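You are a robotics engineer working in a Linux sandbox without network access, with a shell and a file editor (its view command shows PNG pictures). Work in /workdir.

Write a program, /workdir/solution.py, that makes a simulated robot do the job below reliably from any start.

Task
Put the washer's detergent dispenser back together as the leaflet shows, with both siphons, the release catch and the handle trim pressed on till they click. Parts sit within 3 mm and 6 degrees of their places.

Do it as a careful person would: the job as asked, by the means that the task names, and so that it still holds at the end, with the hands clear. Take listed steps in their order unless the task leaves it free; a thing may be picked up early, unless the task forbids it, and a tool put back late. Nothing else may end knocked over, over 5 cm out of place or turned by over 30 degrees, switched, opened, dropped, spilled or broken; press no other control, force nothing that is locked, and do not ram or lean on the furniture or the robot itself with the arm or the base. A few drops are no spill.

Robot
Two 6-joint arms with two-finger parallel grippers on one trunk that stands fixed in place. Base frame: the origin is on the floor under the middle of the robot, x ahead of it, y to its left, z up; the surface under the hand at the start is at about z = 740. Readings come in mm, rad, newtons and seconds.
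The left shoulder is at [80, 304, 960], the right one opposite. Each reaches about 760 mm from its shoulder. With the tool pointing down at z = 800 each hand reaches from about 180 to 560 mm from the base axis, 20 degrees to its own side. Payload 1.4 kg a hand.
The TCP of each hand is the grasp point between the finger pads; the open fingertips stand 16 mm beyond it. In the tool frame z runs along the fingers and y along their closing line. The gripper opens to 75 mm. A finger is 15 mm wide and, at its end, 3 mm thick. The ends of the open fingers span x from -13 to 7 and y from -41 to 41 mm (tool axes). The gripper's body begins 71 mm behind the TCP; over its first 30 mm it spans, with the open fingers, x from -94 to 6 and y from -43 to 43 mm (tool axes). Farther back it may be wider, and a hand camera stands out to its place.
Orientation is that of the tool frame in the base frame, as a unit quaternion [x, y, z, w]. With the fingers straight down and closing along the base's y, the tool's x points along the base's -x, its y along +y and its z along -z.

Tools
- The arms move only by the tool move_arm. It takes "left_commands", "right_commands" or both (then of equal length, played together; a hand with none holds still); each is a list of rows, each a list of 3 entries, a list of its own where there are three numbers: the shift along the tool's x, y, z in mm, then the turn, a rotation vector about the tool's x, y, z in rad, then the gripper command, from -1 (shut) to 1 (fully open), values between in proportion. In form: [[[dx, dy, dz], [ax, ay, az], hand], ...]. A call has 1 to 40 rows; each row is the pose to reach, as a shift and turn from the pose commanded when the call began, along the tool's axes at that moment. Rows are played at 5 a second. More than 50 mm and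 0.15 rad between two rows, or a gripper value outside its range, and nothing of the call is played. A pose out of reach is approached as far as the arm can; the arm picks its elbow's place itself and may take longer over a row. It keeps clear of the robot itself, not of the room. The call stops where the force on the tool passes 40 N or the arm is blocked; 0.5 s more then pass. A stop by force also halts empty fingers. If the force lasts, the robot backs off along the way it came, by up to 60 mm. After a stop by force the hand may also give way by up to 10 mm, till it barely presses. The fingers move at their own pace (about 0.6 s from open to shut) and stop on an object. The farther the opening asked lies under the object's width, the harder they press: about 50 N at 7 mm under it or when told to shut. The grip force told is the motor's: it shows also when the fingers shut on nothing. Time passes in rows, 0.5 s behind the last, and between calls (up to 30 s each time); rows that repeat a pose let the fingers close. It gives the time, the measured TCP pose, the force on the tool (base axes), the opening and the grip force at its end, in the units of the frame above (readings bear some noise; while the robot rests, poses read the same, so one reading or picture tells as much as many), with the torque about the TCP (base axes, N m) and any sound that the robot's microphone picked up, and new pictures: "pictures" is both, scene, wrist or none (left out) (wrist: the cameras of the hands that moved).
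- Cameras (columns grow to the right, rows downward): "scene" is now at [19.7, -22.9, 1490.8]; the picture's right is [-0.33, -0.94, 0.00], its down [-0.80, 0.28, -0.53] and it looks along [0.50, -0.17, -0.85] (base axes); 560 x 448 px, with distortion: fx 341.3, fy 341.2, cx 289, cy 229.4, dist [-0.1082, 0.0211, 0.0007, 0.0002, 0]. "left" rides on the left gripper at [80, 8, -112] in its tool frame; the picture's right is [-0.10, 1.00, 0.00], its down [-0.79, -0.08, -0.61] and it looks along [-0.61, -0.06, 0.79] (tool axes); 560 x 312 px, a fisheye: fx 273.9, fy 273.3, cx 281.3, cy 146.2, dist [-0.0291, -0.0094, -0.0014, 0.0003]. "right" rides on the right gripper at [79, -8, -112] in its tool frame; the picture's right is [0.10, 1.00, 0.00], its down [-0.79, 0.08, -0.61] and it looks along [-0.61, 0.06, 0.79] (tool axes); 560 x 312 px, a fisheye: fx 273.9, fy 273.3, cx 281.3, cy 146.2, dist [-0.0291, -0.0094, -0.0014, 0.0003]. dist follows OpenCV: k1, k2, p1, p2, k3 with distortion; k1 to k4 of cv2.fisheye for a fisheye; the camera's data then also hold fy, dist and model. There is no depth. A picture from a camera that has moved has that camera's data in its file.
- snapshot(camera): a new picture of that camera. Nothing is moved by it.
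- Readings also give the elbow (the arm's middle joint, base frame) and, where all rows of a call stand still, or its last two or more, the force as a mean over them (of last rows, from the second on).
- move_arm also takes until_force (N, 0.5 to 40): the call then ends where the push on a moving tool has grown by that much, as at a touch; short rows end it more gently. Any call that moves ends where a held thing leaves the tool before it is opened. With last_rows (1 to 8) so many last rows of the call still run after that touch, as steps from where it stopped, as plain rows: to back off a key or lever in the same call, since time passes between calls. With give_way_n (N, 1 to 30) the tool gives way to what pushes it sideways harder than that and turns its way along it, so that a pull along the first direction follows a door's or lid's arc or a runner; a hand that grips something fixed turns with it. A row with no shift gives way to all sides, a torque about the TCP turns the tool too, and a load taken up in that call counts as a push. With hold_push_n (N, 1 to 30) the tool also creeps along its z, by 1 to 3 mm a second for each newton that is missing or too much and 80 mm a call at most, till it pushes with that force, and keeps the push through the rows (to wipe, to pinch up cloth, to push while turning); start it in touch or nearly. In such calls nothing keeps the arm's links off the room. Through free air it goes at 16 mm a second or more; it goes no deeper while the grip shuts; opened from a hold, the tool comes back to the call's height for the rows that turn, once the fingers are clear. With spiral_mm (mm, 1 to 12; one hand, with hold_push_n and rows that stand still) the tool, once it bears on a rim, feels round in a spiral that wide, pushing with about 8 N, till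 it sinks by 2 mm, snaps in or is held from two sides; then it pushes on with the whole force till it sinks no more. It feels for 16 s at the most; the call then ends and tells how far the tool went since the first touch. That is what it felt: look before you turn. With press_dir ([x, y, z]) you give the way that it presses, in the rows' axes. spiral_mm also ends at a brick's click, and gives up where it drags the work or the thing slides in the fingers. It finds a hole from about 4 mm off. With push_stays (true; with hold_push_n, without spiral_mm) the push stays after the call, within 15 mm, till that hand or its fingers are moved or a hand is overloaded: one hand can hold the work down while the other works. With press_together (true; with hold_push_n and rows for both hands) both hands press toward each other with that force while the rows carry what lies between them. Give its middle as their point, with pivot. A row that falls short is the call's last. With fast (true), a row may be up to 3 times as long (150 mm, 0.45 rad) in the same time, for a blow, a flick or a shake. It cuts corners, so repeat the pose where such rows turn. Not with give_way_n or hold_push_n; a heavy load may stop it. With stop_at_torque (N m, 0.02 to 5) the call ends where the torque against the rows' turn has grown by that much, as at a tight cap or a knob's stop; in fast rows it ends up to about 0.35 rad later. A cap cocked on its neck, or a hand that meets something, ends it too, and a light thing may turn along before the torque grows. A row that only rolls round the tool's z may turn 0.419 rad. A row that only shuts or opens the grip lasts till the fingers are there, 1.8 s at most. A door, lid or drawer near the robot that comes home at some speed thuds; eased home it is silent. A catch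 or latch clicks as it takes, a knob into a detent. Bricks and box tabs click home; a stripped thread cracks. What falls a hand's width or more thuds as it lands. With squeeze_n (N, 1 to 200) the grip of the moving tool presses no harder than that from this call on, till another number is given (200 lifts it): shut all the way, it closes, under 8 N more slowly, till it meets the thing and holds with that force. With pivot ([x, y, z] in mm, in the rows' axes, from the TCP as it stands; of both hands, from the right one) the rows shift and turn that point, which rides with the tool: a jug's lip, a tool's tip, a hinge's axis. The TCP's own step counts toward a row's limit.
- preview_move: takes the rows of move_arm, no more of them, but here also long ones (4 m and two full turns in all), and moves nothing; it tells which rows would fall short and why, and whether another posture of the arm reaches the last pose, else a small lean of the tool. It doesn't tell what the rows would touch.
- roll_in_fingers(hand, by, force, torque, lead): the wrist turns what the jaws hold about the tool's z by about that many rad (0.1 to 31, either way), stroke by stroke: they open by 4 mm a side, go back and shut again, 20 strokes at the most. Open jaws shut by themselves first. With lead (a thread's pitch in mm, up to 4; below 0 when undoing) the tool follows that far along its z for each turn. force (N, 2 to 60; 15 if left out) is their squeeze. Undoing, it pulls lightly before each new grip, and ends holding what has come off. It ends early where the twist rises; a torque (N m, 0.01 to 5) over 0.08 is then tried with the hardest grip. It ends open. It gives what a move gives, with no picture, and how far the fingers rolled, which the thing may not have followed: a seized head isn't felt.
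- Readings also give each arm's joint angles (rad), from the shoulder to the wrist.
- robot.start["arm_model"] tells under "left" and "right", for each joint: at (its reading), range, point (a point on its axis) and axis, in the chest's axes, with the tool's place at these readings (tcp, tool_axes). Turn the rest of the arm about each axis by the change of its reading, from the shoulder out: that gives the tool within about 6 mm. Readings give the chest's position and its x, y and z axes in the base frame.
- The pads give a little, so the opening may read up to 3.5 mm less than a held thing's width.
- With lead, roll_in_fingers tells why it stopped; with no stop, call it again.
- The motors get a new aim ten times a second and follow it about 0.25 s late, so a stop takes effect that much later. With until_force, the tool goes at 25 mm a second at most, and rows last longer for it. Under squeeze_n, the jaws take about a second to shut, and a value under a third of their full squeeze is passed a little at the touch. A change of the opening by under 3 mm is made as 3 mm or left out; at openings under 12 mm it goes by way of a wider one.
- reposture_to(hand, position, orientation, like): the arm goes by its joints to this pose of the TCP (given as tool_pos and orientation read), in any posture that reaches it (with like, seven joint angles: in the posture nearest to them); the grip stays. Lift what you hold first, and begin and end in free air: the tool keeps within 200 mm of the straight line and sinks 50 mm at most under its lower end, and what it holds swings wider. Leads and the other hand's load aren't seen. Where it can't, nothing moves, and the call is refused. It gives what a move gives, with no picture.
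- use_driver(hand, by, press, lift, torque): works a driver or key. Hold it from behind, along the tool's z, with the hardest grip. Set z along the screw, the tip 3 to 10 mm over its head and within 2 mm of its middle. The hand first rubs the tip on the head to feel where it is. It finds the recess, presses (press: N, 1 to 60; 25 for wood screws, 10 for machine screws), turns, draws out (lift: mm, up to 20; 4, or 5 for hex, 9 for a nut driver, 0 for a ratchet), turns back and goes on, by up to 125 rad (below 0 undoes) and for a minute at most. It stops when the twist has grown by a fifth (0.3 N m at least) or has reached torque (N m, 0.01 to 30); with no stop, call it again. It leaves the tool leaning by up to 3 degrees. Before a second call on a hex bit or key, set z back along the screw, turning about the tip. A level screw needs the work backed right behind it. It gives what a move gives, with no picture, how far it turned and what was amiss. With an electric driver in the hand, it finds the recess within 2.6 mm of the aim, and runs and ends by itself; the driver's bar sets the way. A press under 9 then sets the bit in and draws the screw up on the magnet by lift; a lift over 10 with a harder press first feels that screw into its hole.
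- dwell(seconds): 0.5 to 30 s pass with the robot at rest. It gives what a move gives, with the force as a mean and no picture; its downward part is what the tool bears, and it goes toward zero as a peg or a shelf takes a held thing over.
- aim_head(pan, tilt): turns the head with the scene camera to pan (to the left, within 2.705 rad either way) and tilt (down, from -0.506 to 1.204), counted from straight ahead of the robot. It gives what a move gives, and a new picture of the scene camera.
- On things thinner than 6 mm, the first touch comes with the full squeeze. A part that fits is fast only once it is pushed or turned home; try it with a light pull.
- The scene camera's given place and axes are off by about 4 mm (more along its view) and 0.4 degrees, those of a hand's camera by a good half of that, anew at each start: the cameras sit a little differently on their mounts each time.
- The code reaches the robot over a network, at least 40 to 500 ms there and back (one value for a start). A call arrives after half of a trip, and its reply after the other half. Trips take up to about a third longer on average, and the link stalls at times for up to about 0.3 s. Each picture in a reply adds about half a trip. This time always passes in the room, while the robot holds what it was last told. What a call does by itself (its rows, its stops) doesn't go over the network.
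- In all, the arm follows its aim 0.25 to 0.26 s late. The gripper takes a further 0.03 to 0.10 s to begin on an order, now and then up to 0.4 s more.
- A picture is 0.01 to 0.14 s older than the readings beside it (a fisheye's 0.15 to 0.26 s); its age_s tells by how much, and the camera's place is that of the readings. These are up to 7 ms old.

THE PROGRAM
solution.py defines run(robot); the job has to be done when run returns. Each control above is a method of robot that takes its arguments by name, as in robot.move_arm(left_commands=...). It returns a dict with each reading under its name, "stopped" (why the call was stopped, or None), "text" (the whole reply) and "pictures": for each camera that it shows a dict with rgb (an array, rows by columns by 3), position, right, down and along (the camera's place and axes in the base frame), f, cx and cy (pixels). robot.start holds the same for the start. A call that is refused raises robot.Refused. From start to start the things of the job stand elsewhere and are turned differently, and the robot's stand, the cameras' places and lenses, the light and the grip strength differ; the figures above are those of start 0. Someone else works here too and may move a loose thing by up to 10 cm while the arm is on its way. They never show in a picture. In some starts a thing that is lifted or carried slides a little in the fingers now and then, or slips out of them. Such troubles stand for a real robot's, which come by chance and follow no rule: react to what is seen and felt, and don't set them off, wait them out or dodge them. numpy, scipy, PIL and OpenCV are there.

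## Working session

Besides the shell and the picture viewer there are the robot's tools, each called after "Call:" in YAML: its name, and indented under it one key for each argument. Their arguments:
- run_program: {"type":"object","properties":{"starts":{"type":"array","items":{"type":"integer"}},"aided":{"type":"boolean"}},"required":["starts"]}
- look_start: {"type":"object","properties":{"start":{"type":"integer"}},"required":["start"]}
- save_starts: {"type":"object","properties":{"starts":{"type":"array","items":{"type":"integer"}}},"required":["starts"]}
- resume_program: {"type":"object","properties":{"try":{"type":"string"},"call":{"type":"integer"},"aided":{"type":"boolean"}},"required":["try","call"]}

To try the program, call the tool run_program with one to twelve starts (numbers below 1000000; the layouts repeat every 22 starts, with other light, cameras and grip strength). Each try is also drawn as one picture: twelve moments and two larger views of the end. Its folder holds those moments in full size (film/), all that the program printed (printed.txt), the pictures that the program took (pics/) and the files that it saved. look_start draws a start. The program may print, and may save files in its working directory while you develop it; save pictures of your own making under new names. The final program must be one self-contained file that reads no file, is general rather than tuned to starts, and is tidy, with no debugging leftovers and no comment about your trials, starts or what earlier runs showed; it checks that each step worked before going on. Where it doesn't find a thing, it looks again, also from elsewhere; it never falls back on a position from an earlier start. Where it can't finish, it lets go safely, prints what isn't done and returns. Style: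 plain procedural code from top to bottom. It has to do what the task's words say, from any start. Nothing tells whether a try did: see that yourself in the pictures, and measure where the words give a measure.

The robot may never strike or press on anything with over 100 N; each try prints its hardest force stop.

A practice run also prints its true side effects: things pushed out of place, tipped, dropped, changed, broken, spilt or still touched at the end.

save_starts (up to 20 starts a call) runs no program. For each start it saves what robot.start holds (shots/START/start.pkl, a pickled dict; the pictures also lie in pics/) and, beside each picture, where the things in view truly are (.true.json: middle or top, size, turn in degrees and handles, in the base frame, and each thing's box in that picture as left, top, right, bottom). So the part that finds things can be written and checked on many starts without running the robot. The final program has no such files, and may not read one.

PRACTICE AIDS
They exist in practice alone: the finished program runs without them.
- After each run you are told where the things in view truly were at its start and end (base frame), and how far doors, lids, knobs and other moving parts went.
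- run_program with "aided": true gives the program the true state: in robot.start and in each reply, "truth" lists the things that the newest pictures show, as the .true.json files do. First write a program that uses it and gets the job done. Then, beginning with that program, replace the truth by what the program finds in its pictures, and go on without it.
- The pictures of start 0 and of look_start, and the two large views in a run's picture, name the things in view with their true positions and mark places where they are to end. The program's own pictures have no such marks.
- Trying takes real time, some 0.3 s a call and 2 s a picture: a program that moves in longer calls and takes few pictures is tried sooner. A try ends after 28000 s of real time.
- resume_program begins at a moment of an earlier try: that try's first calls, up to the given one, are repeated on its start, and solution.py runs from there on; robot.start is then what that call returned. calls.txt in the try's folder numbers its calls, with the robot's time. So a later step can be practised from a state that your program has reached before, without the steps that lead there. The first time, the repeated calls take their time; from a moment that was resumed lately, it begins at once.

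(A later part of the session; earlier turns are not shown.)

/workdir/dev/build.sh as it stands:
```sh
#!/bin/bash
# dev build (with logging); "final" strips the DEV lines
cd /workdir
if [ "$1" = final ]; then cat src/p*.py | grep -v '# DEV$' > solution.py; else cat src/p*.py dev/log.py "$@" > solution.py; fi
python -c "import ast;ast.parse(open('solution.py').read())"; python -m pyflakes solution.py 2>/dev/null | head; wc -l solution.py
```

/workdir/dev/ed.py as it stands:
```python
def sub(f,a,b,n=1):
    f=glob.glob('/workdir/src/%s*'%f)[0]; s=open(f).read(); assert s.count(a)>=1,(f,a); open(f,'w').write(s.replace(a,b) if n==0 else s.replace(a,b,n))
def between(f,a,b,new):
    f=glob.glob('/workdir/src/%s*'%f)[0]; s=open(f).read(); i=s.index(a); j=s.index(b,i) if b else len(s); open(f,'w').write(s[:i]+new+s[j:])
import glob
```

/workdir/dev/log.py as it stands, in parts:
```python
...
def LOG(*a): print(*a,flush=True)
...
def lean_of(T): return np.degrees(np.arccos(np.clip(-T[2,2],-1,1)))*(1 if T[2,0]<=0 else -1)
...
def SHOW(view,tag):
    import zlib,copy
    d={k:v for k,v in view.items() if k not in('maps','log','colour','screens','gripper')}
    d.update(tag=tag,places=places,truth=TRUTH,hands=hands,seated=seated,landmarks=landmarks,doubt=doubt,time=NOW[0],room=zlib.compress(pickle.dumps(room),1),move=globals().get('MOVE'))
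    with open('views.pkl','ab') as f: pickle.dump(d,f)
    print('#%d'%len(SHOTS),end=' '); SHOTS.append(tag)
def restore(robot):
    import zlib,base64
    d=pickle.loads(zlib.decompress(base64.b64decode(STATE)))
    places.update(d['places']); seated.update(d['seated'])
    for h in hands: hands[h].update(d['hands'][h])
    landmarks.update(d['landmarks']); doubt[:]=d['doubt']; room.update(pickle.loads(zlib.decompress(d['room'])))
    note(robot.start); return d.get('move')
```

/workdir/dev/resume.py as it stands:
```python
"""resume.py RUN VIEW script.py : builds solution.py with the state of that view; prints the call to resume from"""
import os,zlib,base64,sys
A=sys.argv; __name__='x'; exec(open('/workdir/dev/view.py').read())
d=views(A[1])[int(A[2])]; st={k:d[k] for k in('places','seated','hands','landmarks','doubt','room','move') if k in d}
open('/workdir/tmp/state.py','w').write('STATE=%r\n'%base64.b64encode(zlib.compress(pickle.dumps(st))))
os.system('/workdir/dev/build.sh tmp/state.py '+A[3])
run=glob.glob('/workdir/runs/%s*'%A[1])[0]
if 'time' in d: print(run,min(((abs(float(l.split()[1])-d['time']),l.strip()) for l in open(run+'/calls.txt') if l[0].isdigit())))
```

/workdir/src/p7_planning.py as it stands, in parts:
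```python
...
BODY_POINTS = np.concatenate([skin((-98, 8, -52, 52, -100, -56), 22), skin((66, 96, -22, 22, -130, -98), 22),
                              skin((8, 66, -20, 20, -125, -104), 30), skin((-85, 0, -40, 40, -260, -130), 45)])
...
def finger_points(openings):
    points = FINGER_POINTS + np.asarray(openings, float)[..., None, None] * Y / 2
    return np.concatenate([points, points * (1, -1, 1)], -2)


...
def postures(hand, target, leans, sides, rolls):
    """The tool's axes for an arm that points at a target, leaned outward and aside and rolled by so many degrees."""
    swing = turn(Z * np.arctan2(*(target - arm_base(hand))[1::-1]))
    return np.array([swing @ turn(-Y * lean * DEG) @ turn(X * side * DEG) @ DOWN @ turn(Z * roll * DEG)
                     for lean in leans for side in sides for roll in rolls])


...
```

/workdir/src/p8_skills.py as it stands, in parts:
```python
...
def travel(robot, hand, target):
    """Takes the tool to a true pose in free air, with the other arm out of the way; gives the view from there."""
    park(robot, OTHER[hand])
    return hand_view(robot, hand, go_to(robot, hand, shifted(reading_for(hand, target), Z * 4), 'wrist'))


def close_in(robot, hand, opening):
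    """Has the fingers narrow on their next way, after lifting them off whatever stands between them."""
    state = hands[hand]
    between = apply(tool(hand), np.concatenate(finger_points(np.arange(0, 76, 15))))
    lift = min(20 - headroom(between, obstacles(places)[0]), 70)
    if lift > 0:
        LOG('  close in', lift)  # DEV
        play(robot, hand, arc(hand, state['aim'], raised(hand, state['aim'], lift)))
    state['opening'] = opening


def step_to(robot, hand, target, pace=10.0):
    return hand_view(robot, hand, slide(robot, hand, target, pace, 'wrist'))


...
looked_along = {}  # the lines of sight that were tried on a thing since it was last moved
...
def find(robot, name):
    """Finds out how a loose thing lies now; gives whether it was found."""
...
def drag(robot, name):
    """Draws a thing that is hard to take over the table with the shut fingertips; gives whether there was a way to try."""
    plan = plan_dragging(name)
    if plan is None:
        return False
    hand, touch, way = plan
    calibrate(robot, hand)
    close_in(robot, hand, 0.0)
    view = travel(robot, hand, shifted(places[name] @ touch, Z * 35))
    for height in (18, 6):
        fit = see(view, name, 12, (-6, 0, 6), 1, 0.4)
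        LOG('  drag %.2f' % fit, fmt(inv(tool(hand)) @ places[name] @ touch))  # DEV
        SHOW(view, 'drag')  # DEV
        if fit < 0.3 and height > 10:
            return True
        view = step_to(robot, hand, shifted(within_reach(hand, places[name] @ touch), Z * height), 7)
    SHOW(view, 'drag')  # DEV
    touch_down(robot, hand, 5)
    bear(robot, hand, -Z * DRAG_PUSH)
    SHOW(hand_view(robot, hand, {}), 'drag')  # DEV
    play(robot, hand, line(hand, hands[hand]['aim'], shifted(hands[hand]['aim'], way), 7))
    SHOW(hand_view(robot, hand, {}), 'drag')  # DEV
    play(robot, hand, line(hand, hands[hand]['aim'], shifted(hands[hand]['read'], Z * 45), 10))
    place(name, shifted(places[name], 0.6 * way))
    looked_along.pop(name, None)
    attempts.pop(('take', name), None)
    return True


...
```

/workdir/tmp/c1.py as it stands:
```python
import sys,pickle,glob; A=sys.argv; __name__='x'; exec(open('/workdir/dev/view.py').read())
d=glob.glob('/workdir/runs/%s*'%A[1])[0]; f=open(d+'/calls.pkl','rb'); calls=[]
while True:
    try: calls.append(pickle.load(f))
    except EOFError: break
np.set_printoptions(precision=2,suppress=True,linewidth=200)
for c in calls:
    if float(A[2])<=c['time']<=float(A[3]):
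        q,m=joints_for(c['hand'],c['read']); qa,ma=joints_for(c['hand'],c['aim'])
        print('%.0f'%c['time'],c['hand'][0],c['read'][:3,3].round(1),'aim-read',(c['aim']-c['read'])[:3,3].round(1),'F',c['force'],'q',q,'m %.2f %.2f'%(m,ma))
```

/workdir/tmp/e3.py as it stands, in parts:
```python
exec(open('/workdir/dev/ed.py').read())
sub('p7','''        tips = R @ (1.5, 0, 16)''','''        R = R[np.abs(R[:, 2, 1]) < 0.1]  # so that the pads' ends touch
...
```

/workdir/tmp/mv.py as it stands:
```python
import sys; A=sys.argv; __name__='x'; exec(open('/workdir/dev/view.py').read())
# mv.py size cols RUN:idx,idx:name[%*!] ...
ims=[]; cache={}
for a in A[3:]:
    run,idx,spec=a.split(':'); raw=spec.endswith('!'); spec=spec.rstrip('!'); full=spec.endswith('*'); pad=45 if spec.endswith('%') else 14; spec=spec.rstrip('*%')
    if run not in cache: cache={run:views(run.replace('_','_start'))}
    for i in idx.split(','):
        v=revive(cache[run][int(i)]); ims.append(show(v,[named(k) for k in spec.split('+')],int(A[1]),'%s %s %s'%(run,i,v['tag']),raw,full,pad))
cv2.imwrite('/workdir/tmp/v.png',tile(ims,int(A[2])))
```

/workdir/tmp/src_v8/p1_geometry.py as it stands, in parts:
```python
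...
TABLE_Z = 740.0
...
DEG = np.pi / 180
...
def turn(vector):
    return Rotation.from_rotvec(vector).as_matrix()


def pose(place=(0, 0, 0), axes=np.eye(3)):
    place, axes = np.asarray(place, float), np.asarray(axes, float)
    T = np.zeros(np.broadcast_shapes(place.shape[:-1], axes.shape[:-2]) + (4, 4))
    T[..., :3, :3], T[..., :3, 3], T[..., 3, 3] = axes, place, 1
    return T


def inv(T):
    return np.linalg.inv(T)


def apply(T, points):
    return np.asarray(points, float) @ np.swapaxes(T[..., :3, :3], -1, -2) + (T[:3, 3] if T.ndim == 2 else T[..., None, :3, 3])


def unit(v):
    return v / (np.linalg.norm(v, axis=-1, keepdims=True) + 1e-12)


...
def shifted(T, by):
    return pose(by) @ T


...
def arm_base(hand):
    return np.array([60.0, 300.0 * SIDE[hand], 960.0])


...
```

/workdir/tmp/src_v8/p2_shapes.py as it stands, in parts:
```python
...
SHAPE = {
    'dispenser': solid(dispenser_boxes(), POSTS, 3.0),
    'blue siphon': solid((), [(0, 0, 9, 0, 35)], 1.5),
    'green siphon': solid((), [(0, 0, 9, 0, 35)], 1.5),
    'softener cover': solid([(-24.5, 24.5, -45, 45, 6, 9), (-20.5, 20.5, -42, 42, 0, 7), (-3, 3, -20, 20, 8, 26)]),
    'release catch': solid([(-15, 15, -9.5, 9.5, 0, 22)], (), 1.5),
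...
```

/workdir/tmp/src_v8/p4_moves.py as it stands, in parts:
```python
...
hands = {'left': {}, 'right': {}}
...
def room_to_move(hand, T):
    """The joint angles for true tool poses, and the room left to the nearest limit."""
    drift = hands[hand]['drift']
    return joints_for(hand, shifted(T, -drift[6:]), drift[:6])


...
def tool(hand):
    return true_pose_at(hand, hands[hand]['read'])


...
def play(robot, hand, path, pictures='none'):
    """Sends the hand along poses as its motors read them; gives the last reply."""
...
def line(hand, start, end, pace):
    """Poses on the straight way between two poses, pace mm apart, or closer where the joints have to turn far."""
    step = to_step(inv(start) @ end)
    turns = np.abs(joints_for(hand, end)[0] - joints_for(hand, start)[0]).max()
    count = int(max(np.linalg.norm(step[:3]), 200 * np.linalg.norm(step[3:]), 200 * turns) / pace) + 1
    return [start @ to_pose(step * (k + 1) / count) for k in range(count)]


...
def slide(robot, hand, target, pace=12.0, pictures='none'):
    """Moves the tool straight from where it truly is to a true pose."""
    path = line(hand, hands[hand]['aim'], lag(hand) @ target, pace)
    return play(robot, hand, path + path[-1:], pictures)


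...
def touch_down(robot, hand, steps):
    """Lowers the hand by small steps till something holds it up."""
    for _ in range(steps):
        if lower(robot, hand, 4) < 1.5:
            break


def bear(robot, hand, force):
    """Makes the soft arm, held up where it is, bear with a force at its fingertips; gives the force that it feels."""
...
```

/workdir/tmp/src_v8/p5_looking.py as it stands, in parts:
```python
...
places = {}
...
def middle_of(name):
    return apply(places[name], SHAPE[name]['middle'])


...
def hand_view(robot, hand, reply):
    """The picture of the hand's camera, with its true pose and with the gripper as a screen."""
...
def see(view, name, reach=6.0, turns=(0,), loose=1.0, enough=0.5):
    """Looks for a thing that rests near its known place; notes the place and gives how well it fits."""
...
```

```bash
cd /workdir; python tmp/mv.py 260 5 "041_344:0,1,2,3,4,5,6,7,8,9,10,11,12,13,14,15,16,17,18,19:release catch%"; python tmp/c1.py 041_start344 735 830 | cut -c1-135 | awk '{print}' | head -34
```

```text
740 r [ 661.5 -144.2  805.3] aim-read [ 0.8  1.6 -3.7] F [-1.5, -0.2, 0.0] q [ 0.32  1.02  1.2   0.28  1.56 -1.55] m 0.51 0.50
743 r [743.3 -88.  785.9] aim-read [ -5.3  -1.2 -12.4] F [3.5, 0.9, -0.1] q [ 0.37  1.41  0.69  0.11  1.6  -1.57] m 0.13 0.14
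752 r [641.9 -89.  808.3] aim-read [ 1.3 -1.6  4.1] F [-3.8, -1.6, 0.4] q [0.26 1.02 1.17 0.29 1.51 1.36] m 0.55 0.55
754 r [645.  -90.9 802.8] aim-read [-1.2 -1.7 -5.7] F [0.1, -0.1, 1.1] q [0.26 1.03 1.21 0.25 1.51 1.53] m 0.53 0.53
764 r [735.5 -97.  808. ] aim-read [-0.2  0.8 -0. ] F [-8.0, -4.1, 1.7] q [ 0.36  1.33  0.73  0.19  1.59 -1.46] m 0.16 0.16
766 r [740.8 -92.7 776.6] aim-read [-0.9  0.5 -3.2] F [0.7, -0.3, 0.3] q [ 0.36  1.43  0.67  0.14  1.6  -1.57] m 0.12 0.13
767 r [740.7 -88.5 757.4] aim-read [-1.3  0.5 -5.1] F [0.6, -0.2, 0.2] q [ 0.37  1.48  0.66  0.08  1.6  -1.57] m 0.11 0.11
769 r [739.8 -89.2 733.7] aim-read [-0.1  1.   4.3] F [6.3, 2.3, -1.9] q [ 0.37  1.58  0.54  0.14  1.62 -1.57] m 0.06 0.07
770 r [742.7 -88.5 732.4] aim-read [-3.   0.3  1.6] F [5.7, 2.5, -2.5] q [ 0.37  1.59  0.53  0.11  1.62 -1.57] m 0.05 0.06
773 r [745.1 -88.  736.4] aim-read [-16.   -4.6 -29.4] F [3.4, 1.0, -1.3] q [ 0.37  1.59  0.54  0.08  1.62 -1.57] m 0.06 0.06
779 r [ 681.2 -111.2  726.7] aim-read [ 6.7  4.9 12.7] F [0.2, -1.0, -3.1] q [ 0.38  1.26  1.28 -0.32  1.62 -1.57] m 0.49 0.49
781 r [ 681.6 -112.5  768.7] aim-read [-0.4  1.3  3. ] F [4.8, 1.4, -3.0] q [ 0.37  1.14  1.34 -0.25  1.62 -1.57] m 0.49 0.49
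790 r [600.4 -78.3 852.4] aim-read [ 1.8 -0.7  6.9] F [-0.4, -0.8, -0.5] q [0.31 1.02 0.87 0.84 1.56 1.35] m 0.25 0.26
792 r [602.2 -79.2 868. ] aim-read [ 1.2 -0.5  1.7] F [0.3, -0.2, 0.5] q [0.3  1.   0.87 0.89 1.55 1.56] m 0.25 0.23
801 r [ 718.2 -101.2  813.6] aim-read [-0.3  1.  -3.5] F [-4.9, -2.2, 0.7] q [ 0.36  1.22  0.89  0.17  1.6  -1.45] m 0.27 0.27
803 r [722.8 -99.2 776.9] aim-read [ 0.3  2.1 -2.1] F [-1.4, -1.0, 0.9] q [ 0.36  1.31  0.89  0.08  1.6  -1.57] m 0.27 0.26
804 r [722.9 -94.4 756.4] aim-read [-0.7  3.  -3.3] F [-2.0, 0.6, 1.3] q [ 0.37  1.37  0.87  0.03  1.59 -1.58] m 0.25 0.25
806 r [723.1 -91.4 743.2] aim-read [-0.6  1.7 -3.6] F [0.2, -0.7, 1.6] q [ 0.37  1.41  0.83  0.03  1.6  -1.58] m 0.22 0.21
807 r [724.  -90.8 740.8] aim-read [-1.5  1.1 -5.2] F [-0.3, -0.6, 0.9] q [ 0.37  1.42  0.81  0.03  1.6  -1.58] m 0.21 0.21
809 r [724.2 -90.8 736.8] aim-read [-1.7  1.1 -5.2] F [-0.7, -0.1, 1.3] q [ 0.37  1.44  0.81  0.01  1.6  -1.58] m 0.21 0.20
810 r [725.8 -90.1 736.4] aim-read [-3.3  0.4 -8.8] F [-1.9, -1.0, 1.0] q [ 0.37  1.45  0.8   0.01  1.6  -1.58] m 0.20 0.20
812 r [724.9 -91.4 736.2] aim-read [-13.1  -3.  -24. ] F [0.9, 0.4, 1.3] q [ 0.37  1.44  0.81  0.    1.6  -1.58] m 0.21 0.21
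815 r [676.5 -78.8 717.3] aim-read [-6.1  2.  -5.1] F [2.8, 1.2, -1.1] q [ 0.43  1.31  1.13 -0.13  1.64 -1.54] m 0.50 0.52
817 r [676.1 -79.8 756.8] aim-read [0.4 1.  5.5] F [-0.5, -0.9, -0.6] q [ 0.43  1.2   1.18 -0.07  1.64 -1.54] m 0.52 0.52
819 r [ 650.3 -125.8  799.9] aim-read [-0.2 -0.3  3.3] F [1.3, 1.3, -0.2] q [ 0.36  1.    1.26  0.23  1.57 -1.56] m 0.50 0.50
822 r [724.3 -96.5 785.2] aim-read [-4.3 -0.6 -9.3] F [3.2, 1.2, 0.0] q [ 0.37  1.31  0.84  0.14  1.59 -1.57] m 0.23 0.24
824 r [715.6 -97.  750.9] aim-read [-1.3  1.2 -4.3] F [5.7, 2.3, -1.1] q [ 0.37  1.36  0.86  0.09  1.61 -1.57] m 0.25 0.24
825 r [723.7 -92.4 745. ] aim-read [-1.9  0.7 -5.6] F [0.7, 0.6, 0.2] q [ 0.38  1.43  0.75  0.12  1.61 -1.57] m 0.17 0.16
827 r [723.  -92.4 738.5] aim-read [-1.2  0.7 -3.1] F [-0.4, 0.7, 0.1] q [ 0.38  1.45  0.73  0.13  1.61 -1.57] m 0.15 0.16
828 r [724.  -91.8 738. ] aim-read [-2.2  0.1 -6.6] F [-1.1, -0.2, 0.7] q [ 0.38  1.46  0.73  0.12  1.61 -1.57] m 0.15 0.15
```

View /workdir/tmp/v.png

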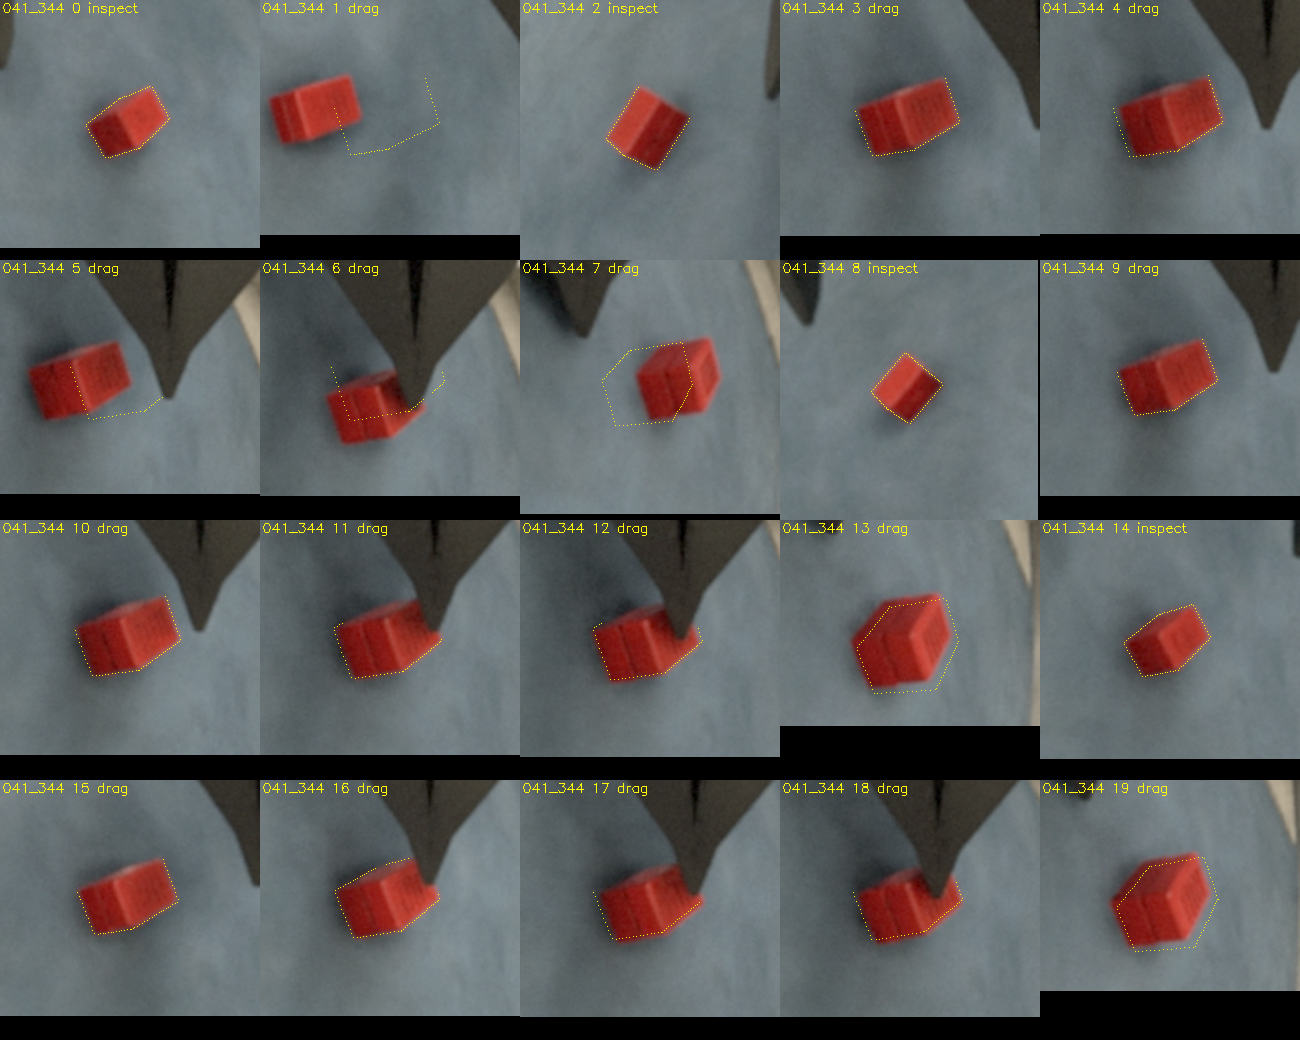

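```bash
cd /workdir; cat > tmp/e4.py <<'E'
exec(open('/workdir/dev/ed.py').read())
sub('p8','''    hand, touch, way = plan
''','''    hand, touch, opening, way = plan
''')
sub('p8','close_in(robot, hand, 0.0)','close_in(robot, hand, opening)')
E
python tmp/e4.py; cat > dev/r4.py <<'E'

def run(robot):
    global DRAG_PUSH,plan_dragging
    restore(robot); name='release catch'
    for DRAG_PUSH,roll,w,before in VARIANTS:
        find(robot,name)
        LOG('BEFORE',DRAG_PUSH,roll,w,[(t['centre'],t['yaw'],t.get('tilt')) for t in TRUTH if t['name']==name])
        hand='right'; m=middle_of(name); inward=unit((arm_base(hand)-m)*(1,1,0))
        top=apply(places[name],SHAPE[name]['corners'])[:,2].max()
        spot=m*(1,1,0)+Z*top+inward*before; way=inward*60
        for lean in range(40,70,2):
            R=postures(hand,m,(lean,),(0,),(roll,))[0]
            T=pose(spot-R@(1.5,np.sign(R[2,1])*w/2,16),R)
            if room_to_move(hand,T)[1]>.2: break
        LOG('lean',lean,room_to_move(hand,T)[1],way,apply(T,BODY_POINTS)[:,2].min()-TABLE_Z,apply(T,finger_points(w))[:,2].min()-TABLE_Z)
        plan=(hand,inv(places[name])@T,w,way); plan_dragging=lambda n:plan
        drag(robot,name)
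    find(robot,name)
    LOG('AFTER',[(t['centre'],t['yaw'],t.get('tilt')) for t in TRUTH if t['name']==name])
    LOG('t=%.0f' % NOW[0],'\n'+'.'*2500)
VARIANTS=[(2,-92,18,7),(2,-92,18,7),(2,-92,18,7)]
E
python dev/resume.py 039_start344 104 dev/r4.py
```

```text
2260 solution.py
/workdir/runs/039_start344 (0.0, '217 726.0 s move_arm')
```

Call:
resume_program:
  try: "039_start344"
  call: 217
  aided: true

```text
start 344: the program ran to its end; ended at 848 s after 42 calls; force stops 0; side effects: none; picture: runs/042_start344/film.png
truly, at the start (base frame, mm): detergent dispenser middle [542.0, 242.0, 768.0], turned -88.0 degrees; gel flap middle [528.0, 570.0, 779.0], turned -124.0 degrees; bleach baffle middle [472.0, 487.0, 779.0], turned -124.0 degrees; softener cover middle [654.0, 10.0, 753.0], turned 53.0 degrees; front panel middle [307.0, 285.0, 776.0], turned -81.0 degrees; blue siphon middle [549.0, -13.0, 749.0], turned -159.0 degrees; green siphon middle [337.0, -99.0, 749.0], turned 13.0 degrees; release catch middle [711.0, -89.0, 751.0], turned 67.0 degrees; handle trim middle [477.0, 64.0, 747.0], turned 134.0 degrees; drying mat middle [532.0, 242.0, 741.0], turned -88.0 degrees; slotted rest middle [533.0, 506.0, 750.0], turned -124.0 degrees
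truly, at the end (base frame, mm): detergent dispenser middle [463.0, 242.0, 768.0], turned 179.0 degrees; gel flap middle [528.0, 570.0, 779.0], turned -124.0 degrees; bleach baffle middle [472.0, 487.0, 779.0], turned -124.0 degrees; softener cover middle [452.0, 193.0, 800.0], turned -1.0 degrees; front panel middle [307.0, 285.0, 776.0], turned -81.0 degrees; green siphon middle [407.0, 186.0, 768.0], turned -72.0 degrees; release catch middle [714.0, -88.0, 751.0], turned 68.0 degrees; handle trim middle [477.0, 64.0, 747.0], turned 134.0 degrees; drying mat middle [532.0, 242.0, 741.0], turned -88.0 degrees; slotted rest middle [533.0, 506.0, 750.0], turned -124.0 degrees
................................................................................................................................................................................................................................................................................................................................................................................................................................................................................................................................................................................................................................................................................................................................................................................................................................................................................................................................................................................................................................................................................................................................................................................................................................................................................................................................................................................................................................................................................................................................................................................................................................................................................................................................................................................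...................................................................................................................................................................................................................................................................................................................................................................................................................................................................................................................................................................................................................................................................................................................................................................................................................
```

```bash
cd /workdir; grep -vE '^\.{100}' runs/042_start344/printed.txt | grep -E "BEFORE|AFTER|RESULT|lean|close in|>>" | sed 's/np.float64//g; s/array//g' | cut -c1-150 | head -50; python tmp/mv.py 215 6 "042_344:0,1,2,3,4,5,6,7,8,9,10,11:release catch%"
```

```text
BEFORE 2 -92 18 [([711.0, -89.0, 751.0], 67.0, 0)]
lean 50 0.20054607343948191 [-57.  -18.6   0. ] 18.920433409143925 6.541464041497875
BEFORE 2 -92 18 [([713.0, -88.0, 751.0], 67.0, 0)]
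lean 52 0.20240150793887948 [-57.  -18.6   0. ] 15.551945042208217 6.098189084907403
BEFORE 2 -92 18 [([714.0, -88.0, 751.0], 68.0, 0)]
lean 52 0.20168853662651998 [-57.2 -18.3   0. ] 15.551945042208217 6.098189084907403
AFTER [([714.0, -88.0, 751.0], 68.0, 0)]
```

View /workdir/tmp/v.png

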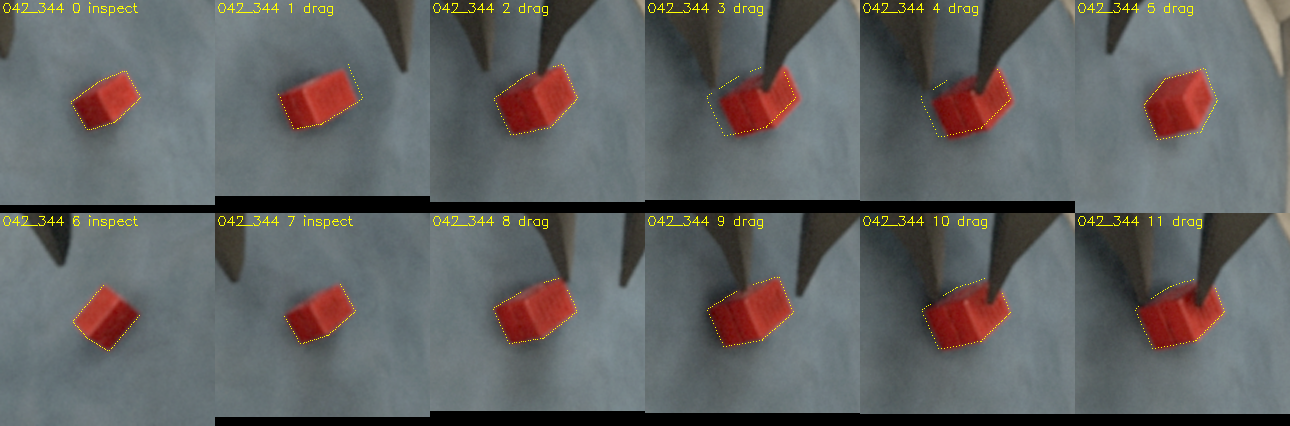

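```bash
cd /workdir; cat > dev/r5.py <<'E'

def run(robot):
    restore(robot); name='release catch'
    def tr(): return [(t['centre'],t['yaw'],t.get('tilt')) for t in TRUTH if t['name']==name]
    for push,roll,w,before in VARIANTS:
        find(robot,name)
        hand='right'; m=middle_of(name); inward=unit((arm_base(hand)-m)*(1,1,0))
        top=apply(places[name],SHAPE[name]['corners'])[:,2].max()
        spot=m*(1,1,0)+Z*top+inward*before
        for lean in range(40,70,2):
            R=postures(hand,m,(lean,),(0,),(roll,))[0]
            T=pose(spot-R@(1.5,np.sign(R[2,1])*w/2,16),R)
            if room_to_move(hand,T)[1]>.17: break
        touch=inv(places[name])@T
        close_in(robot,hand,w)
        view=travel(robot,hand,shifted(places[name]@touch,Z*35))
        for height in (18,10,6):
            see(view,name,12,(-6,0,6),1,0.4)
            view=step_to(robot,hand,shifted(places[name]@touch,Z*height),5)
        touch_down(robot,hand,5); bear(robot,hand,-Z*push)
        for k in range(9):
            v=hand_view(robot,hand,{}); SHOW(v,'s%d'%k)
            r=play(robot,hand,line(hand,hands[hand]['aim'],shifted(hands[hand]['aim'],inward*4),4))
            LOG('STEP',hands[hand]['read'][:3,3],(hands[hand]['aim']-hands[hand]['read'])[:3,3],'lean %.1f'%lean_of(hands[hand]['read']),r[hand+'_force'],tr())
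        play(robot,hand,line(hand,hands[hand]['aim'],shifted(hands[hand]['read'],Z*45),10))
    LOG('t=%.0f' % NOW[0],'\n'+'.'*2500)
VARIANTS=[(2,-92,16,3),(2,-92,0,0)]
E
python dev/resume.py 039_start344 104 dev/r5.py
```

```text
2266 solution.py
/workdir/runs/039_start344 (0.0, '217 726.0 s move_arm')
```

Call:
resume_program:
  try: "039_start344"
  call: 217
  aided: true

```text
start 344: the program ran to its end; ended at 815 s after 58 calls; force stops 0; side effects: none; picture: runs/043_start344/film.png
truly, at the start (base frame, mm): detergent dispenser middle [542.0, 242.0, 768.0], turned -88.0 degrees; gel flap middle [528.0, 570.0, 779.0], turned -124.0 degrees; bleach baffle middle [472.0, 487.0, 779.0], turned -124.0 degrees; softener cover middle [654.0, 10.0, 753.0], turned 53.0 degrees; front panel middle [307.0, 285.0, 776.0], turned -81.0 degrees; blue siphon middle [549.0, -13.0, 749.0], turned -159.0 degrees; green siphon middle [337.0, -99.0, 749.0], turned 13.0 degrees; release catch middle [711.0, -89.0, 751.0], turned 67.0 degrees; handle trim middle [477.0, 64.0, 747.0], turned 134.0 degrees; drying mat middle [532.0, 242.0, 741.0], turned -88.0 degrees; slotted rest middle [533.0, 506.0, 750.0], turned -124.0 degrees
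truly, at the end (base frame, mm): detergent dispenser middle [463.0, 242.0, 768.0], turned 179.0 degrees; gel flap middle [528.0, 570.0, 779.0], turned -124.0 degrees; bleach baffle middle [472.0, 487.0, 779.0], turned -124.0 degrees; softener cover middle [452.0, 193.0, 800.0], turned -1.0 degrees; front panel middle [307.0, 285.0, 776.0], turned -81.0 degrees; green siphon middle [407.0, 186.0, 768.0], turned -72.0 degrees; release catch middle [714.0, -90.0, 751.0], turned 73.0 degrees; handle trim middle [477.0, 64.0, 747.0], turned 134.0 degrees; drying mat middle [532.0, 242.0, 741.0], turned -88.0 degrees; slotted rest middle [533.0, 506.0, 750.0], turned -124.0 degrees
................................................................................................................................................................................................................................................................................................................................................................................................................................................................................................................................................................................................................................................................................................................................................................................................................................................................................................................................................................................................................................................................................................................................................................................................................................................................................................................................................................................................................................................................................................................................................................................................................................................................................................................................................................................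...................................................................................................................................................................................................................................................................................................................................................................................................................................................................................................................................................................................................................................................................................................................................................................................................................
```

```bash
cd /workdir; grep -vE '^\.{100}' runs/043_start344/printed.txt | grep -E "STEP|>>" | cut -c1-150 | head -50; python tmp/mv.py 215 6 "043_344:1,2,3,4,5,6,7,8,9,11,12,13,14,15,16,17,18,19:release catch%!"
```

```text
#1 STEP [714.2 -96.2 732. ] [-13.7  -4.2 -22.4] lean -45.1 [-0.7, 0.1, 2.2] [([713.0, -89.0, 751.0], 72.0, 0)]
#2 STEP [711.4 -97.5 732. ] [-14.7  -4.1 -22.4] lean -45.2 [-0.5, 0.3, 1.8] [([713.0, -89.0, 751.0], 72.0, 0)]
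#3 STEP [708.2 -98.  732.5] [-15.3  -4.9 -22.9] lean -45.3 [4.5, 2.1, -0.3] [([713.0, -89.0, 751.0], 72.0, 0)]
#4 STEP [704.8 -99.7 732.1] [-15.7  -4.4 -22.5] lean -45.2 [3.0, 0.8, 1.4] [([713.0, -89.0, 751.0], 72.0, 0)]
#5 STEP [ 696.6 -103.1  726.1] [-11.3  -2.3 -16.5] lean -43.9 [-0.5, 0.4, 1.8] [([713.0, -90.0, 751.0], 73.0, 0)]
#6 STEP [ 695.1 -103.7  726.8] [-13.6  -2.9 -17.2] lean -44.5 [10.0, 3.2, -1.9] [([713.0, -90.0, 751.0], 73.0, 0)]
#7 STEP [ 691.8 -105.   726.4] [-14.1  -2.8 -16.8] lean -44.7 [7.2, 3.3, -1.4] [([713.0, -90.0, 751.0], 73.0, 0)]
#8 STEP [ 688.  -106.3  725.9] [-14.1  -2.8 -16.3] lean -44.5 [3.0, 0.7, 0.5] [([713.0, -90.0, 751.0], 73.0, 0)]
#9 STEP [ 684.1 -107.2  726.1] [-14.   -3.1 -16.5] lean -44.5 [3.4, 0.9, 0.6] [([713.0, -90.0, 751.0], 73.0, 0)]
#11 STEP [724.2 -93.3 737.6] [-14.9  -4.1 -23.7] lean -48.7 [0.5, 0.5, 0.2] [([713.0, -89.0, 751.0], 73.0, 1)]
#12 STEP [719.8 -94.9 737.9] [-14.3  -3.7 -24. ] lean -48.5 [0.7, -0.9, 1.9] [([713.0, -89.0, 751.0], 73.0, 0)]
#13 STEP [716.9 -95.6 737.9] [-15.2  -4.3 -24. ] lean -48.6 [3.1, 0.1, 1.3] [([713.0, -89.0, 751.0], 73.0, 0)]
#14 STEP [713.5 -96.9 737.8] [-15.6  -4.2 -23.9] lean -48.7 [1.6, 1.3, 1.3] [([713.0, -89.0, 751.0], 73.0, 0)]
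#15 STEP [709.9 -98.  738. ] [-15.8  -4.3 -24.1] lean -48.7 [3.1, 0.6, 0.8] [([713.0, -89.0, 751.0], 73.0, 0)]
#16 STEP [ 699.7 -102.7  728.4] [ -9.4  -0.8 -14.5] lean -46.9 [5.2, 1.6, -2.7] [([714.0, -90.0, 751.0], 73.0, 0)]
#17 STEP [ 690.7 -104.8  718.2] [-4.3  0.1 -4.3] lean -45.2 [2.6, 0.3, -0.2] [([714.0, -90.0, 751.0], 73.0, 0)]
#18 STEP [ 688.  -106.   718.2] [-5.4  0.1 -4.3] lean -45.4 [3.7, 1.2, -0.8] [([714.0, -90.0, 751.0], 73.0, 0)]
#19 STEP [ 683.3 -107.2  718.3] [-4.5  0.1 -4.4] lean -45.3 [2.4, 1.1, 0.2] [([714.0, -90.0, 751.0], 73.0, 0)]
```

View /workdir/tmp/v.png

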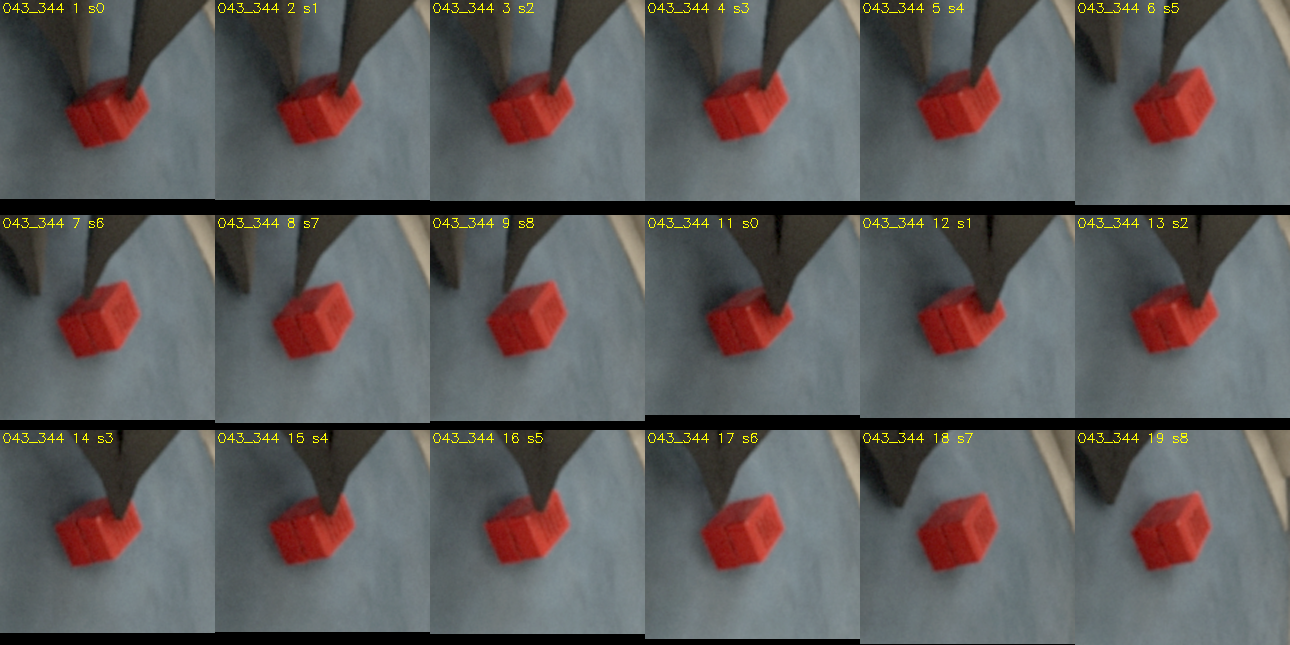

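```bash
cd /workdir; grep -vE '^\.{100}' runs/032_start278/printed.txt | sed -n 196,222p | grep -E "inspect|drag" | sed 's/np.float64//g; s/array//g' | cut -c1-110; python tmp/mv.py 215 6 "032_278:122,123,124,125,126,127,135,136,137,138,139,140:release catch%!" "039_344:136,137,138,139,140,150,151,152,153,154:release catch%!"
```

```text
inspect release catch right 0.98 [715.6 -85.9 750.8] [0. 0. 1.]
plan drag release catch 5.3 60 ('right', (55.60725490002221), (([ 0.3,  1.4,  0.9,  0.1,  1.4, -1.6]), (0.2786
  drag 0.95 [ 6.9 37.1 25.7][-0.4  1.   0.5]
#122   drag 0.91 [ 2.9  9.1 13.6][0.4 0.4 0.2]
#123 #124 #125 #126 inspect release catch right 1.00 [ 684.8 -106.5  751.1] [0. 0. 1.]
inspect release catch right 0.60 [ 814.6 -104.   755.6] [-1. -0. -0.]
#133 inspect release catch right 1.00 [684.2 -99.9 751. ] [ 0. -0.  1.]
plan drag release catch 4.7 60 ('right', (-45.000000000000014), (([ 0.4,  1.3,  0.9,  0.3,  1.6, -1.6]), (0.30
  drag 1.00 [-1.1 29.7 30.2][-0.3  0.3  0.2]
#135   drag 0.96 [-1.  12.  15.5][-0.3  0.2  0.1]
#136 #137 #138 #139 inspect release catch right 0.90 [ 635.6 -102.9  750.2] [0. 0. 1.]
```

View /workdir/tmp/v.png

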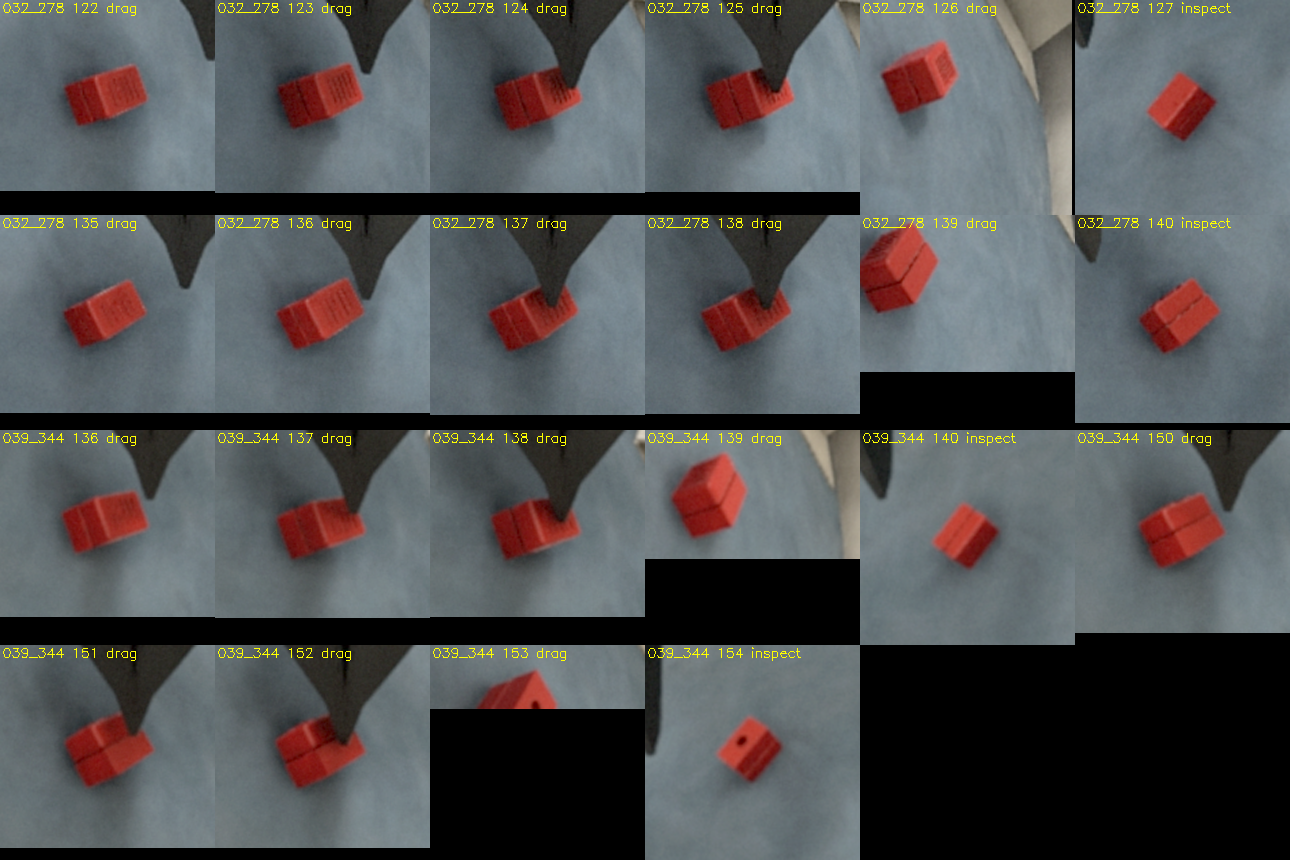

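```bash
cd /workdir; cat > dev/r4.py <<'E'

def run(robot):
    restore(robot); name='release catch'
    def tr(): return [(t['centre'],t['yaw'],t.get('tilt')) for t in TRUTH if t['name']==name]
    for push,lean,side,roll,off,old in VARIANTS:
        find(robot,name); LOG('BEFORE',tr(),places[name][2,:3],'next',push,lean,side,roll,off,old)
        hand='right'; m=middle_of(name); inward=unit((arm_base(hand)-m)*(1,1,0))
        spot=m*(1,1,0)+Z*apply(places[name],SHAPE[name]['corners'])[:,2].max()
        R=postures(hand,m,(lean,),(side,),(roll,))[0]
        T=pose(spot-(R @ (1.5, 0, 16) * (1, 1, 0) + Z * (finger_points(0) @ R[2]).min()),R)
        touch=inv(places[name])@T; way=turn(Z*off*DEG)@inward*60
        LOG('  m',room_to_move(hand,T))
        close_in(robot,hand,0)
        view=travel(robot,hand,shifted(places[name]@touch,Z*35))
        for height in (18,6):
            see(view,name,12,(-6,0,6),1,0.4)
            view=step_to(robot,hand,shifted(places[name]@touch,Z*height),7)
        touch_down(robot,hand,5); bear(robot,hand,-Z*push); SHOW(hand_view(robot,hand,{}),'on')
        if old: slide(robot,hand,shifted(tool(hand),way),7)
        else: play(robot,hand,line(hand,hands[hand]['aim'],shifted(hands[hand]['aim'],way),7))
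        SHOW(hand_view(robot,hand,{}),'off')
        play(robot,hand,line(hand,hands[hand]['aim'],shifted(hands[hand]['read'],Z*45),10)); looked_along.pop(name,None)
    find(robot,name); LOG('AFTER',tr(),places[name][2,:3])
    LOG('t=%.0f' % NOW[0],'\n'+'.'*2500)
VARIANTS=[(3,52,0,-92,-45,0),(3,52,10,-92,-45,0),(3,52,-10,-92,-45,0),(3,52,-10,-92,-20,1),(3,52,10,-92,-20,1),(3,52,0,-92,-70,0),(3,52,0,-92,50,0)]
E
python dev/resume.py 039_start344 104 dev/r4.py
```

```text
2264 solution.py
/workdir/runs/039_start344 (0.0, '217 726.0 s move_arm')
```

Call:
resume_program:
  try: "039_start344"
  call: 217
  aided: true

```text
start 344: the program ran to its end; ended at 937 s after 91 calls; force stops 0; side effects: none; picture: runs/044_start344/film.png
truly, at the start (base frame, mm): detergent dispenser middle [542.0, 242.0, 768.0], turned -88.0 degrees; gel flap middle [528.0, 570.0, 779.0], turned -124.0 degrees; bleach baffle middle [472.0, 487.0, 779.0], turned -124.0 degrees; softener cover middle [654.0, 10.0, 753.0], turned 53.0 degrees; front panel middle [307.0, 285.0, 776.0], turned -81.0 degrees; blue siphon middle [549.0, -13.0, 749.0], turned -159.0 degrees; green siphon middle [337.0, -99.0, 749.0], turned 13.0 degrees; release catch middle [711.0, -89.0, 751.0], turned 67.0 degrees; handle trim middle [477.0, 64.0, 747.0], turned 134.0 degrees; drying mat middle [532.0, 242.0, 741.0], turned -88.0 degrees; slotted rest middle [533.0, 506.0, 750.0], turned -124.0 degrees
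truly, at the end (base frame, mm): detergent dispenser middle [463.0, 242.0, 768.0], turned 179.0 degrees; gel flap middle [528.0, 570.0, 779.0], turned -124.0 degrees; bleach baffle middle [472.0, 487.0, 779.0], turned -124.0 degrees; softener cover middle [452.0, 193.0, 800.0], turned -1.0 degrees; front panel middle [307.0, 285.0, 776.0], turned -81.0 degrees; green siphon middle [407.0, 186.0, 768.0], turned -72.0 degrees; release catch middle [672.0, -54.0, 749.0], turned 85.0 degrees; handle trim middle [477.0, 64.0, 747.0], turned 134.0 degrees; drying mat middle [532.0, 242.0, 741.0], turned -88.0 degrees; slotted rest middle [533.0, 506.0, 750.0], turned -124.0 degrees
................................................................................................................................................................................................................................................................................................................................................................................................................................................................................................................................................................................................................................................................................................................................................................................................................................................................................................................................................................................................................................................................................................................................................................................................................................................................................................................................................................................................................................................................................................................................................................................................................................................................................................................................................................................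...................................................................................................................................................................................................................................................................................................................................................................................................................................................................................................................................................................................................................................................................................................................................................................................................................
```

```bash
cd /workdir; grep -vE '^\.{100}' runs/044_start344/printed.txt | grep -E "BEFORE|AFTER|  m |>>" | sed 's/np.float64//g; s/array//g' | cut -c1-130 | head -50
```

```text
BEFORE [([711.0, -89.0, 751.0], 67.0, 0)] [0. 0. 1.] next 3 52 0 -92 -45 0
  m (([ 0.4,  1.4,  0.7,  0.2,  1.6, -1.6]), (0.1269298635189648))
BEFORE [([711.0, -89.0, 751.0], 68.0, 0)] [0. 0. 1.] next 3 52 10 -92 -45 0
  m (([ 0.3,  1.4,  0.8,  0.2,  1.4, -1.6]), (0.17057389748265167))
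BEFORE [([703.0, -87.0, 751.0], 66.0, 0)] [0. 0. 1.] next 3 52 -10 -92 -45 0
  m (([ 0.4,  1.5,  0.6,  0.3,  1.8, -1.5]), (0.06025840005750922))
   >> stops so far: 1 | stopped in row 9 (right hand): the arm was blocked; the commanded pose is now the measured one [-1.5 -0.8 
   >> stops so far: 2 | stopped in row 4 (right hand): the arm was blocked; the commanded pose is now the measured one [-2.9 -0.8 
   >> stops so far: 3 | stopped in row 10 (right hand): the arm was blocked (hand on something outside); the commanded pose is now
BEFORE [([703.0, -87.0, 751.0], 66.0, 0)] [0. 0. 1.] next 3 52 -10 -92 -20 1
  m (([ 0.4,  1.5,  0.6,  0.3,  1.8, -1.5]), (0.0639651852027771))
   >> stops so far: 4 | stopped in row 9 (right hand): the arm was blocked; the commanded pose is now the measured one [-2.1 -1.4 
BEFORE [([703.0, -87.0, 751.0], 66.0, 0)] [0. 0. 1.] next 3 52 10 -92 -20 1
  m (([ 0.3,  1.4,  0.9,  0.1,  1.4, -1.6]), (0.24268027362013755))
BEFORE [([695.0, -86.0, 749.0], 85.0, 90)] [0. 1. 0.] next 3 52 0 -92 -70 0
  m (([ 0.4,  1.3,  0.9,  0.1,  1.6, -1.6]), (0.27669017506360377))
BEFORE [([672.0, -53.0, 749.0], 85.0, 90)] [ 0. -1.  0.] next 3 52 0 -92 50 0
  m (([ 0.4,  1.3,  1. ,  0.1,  1.6, -1.6]), (0.37007820393095586))
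AFTER [([672.0, -54.0, 749.0], 85.0, 90)] [ 0. -1.  0.]
```

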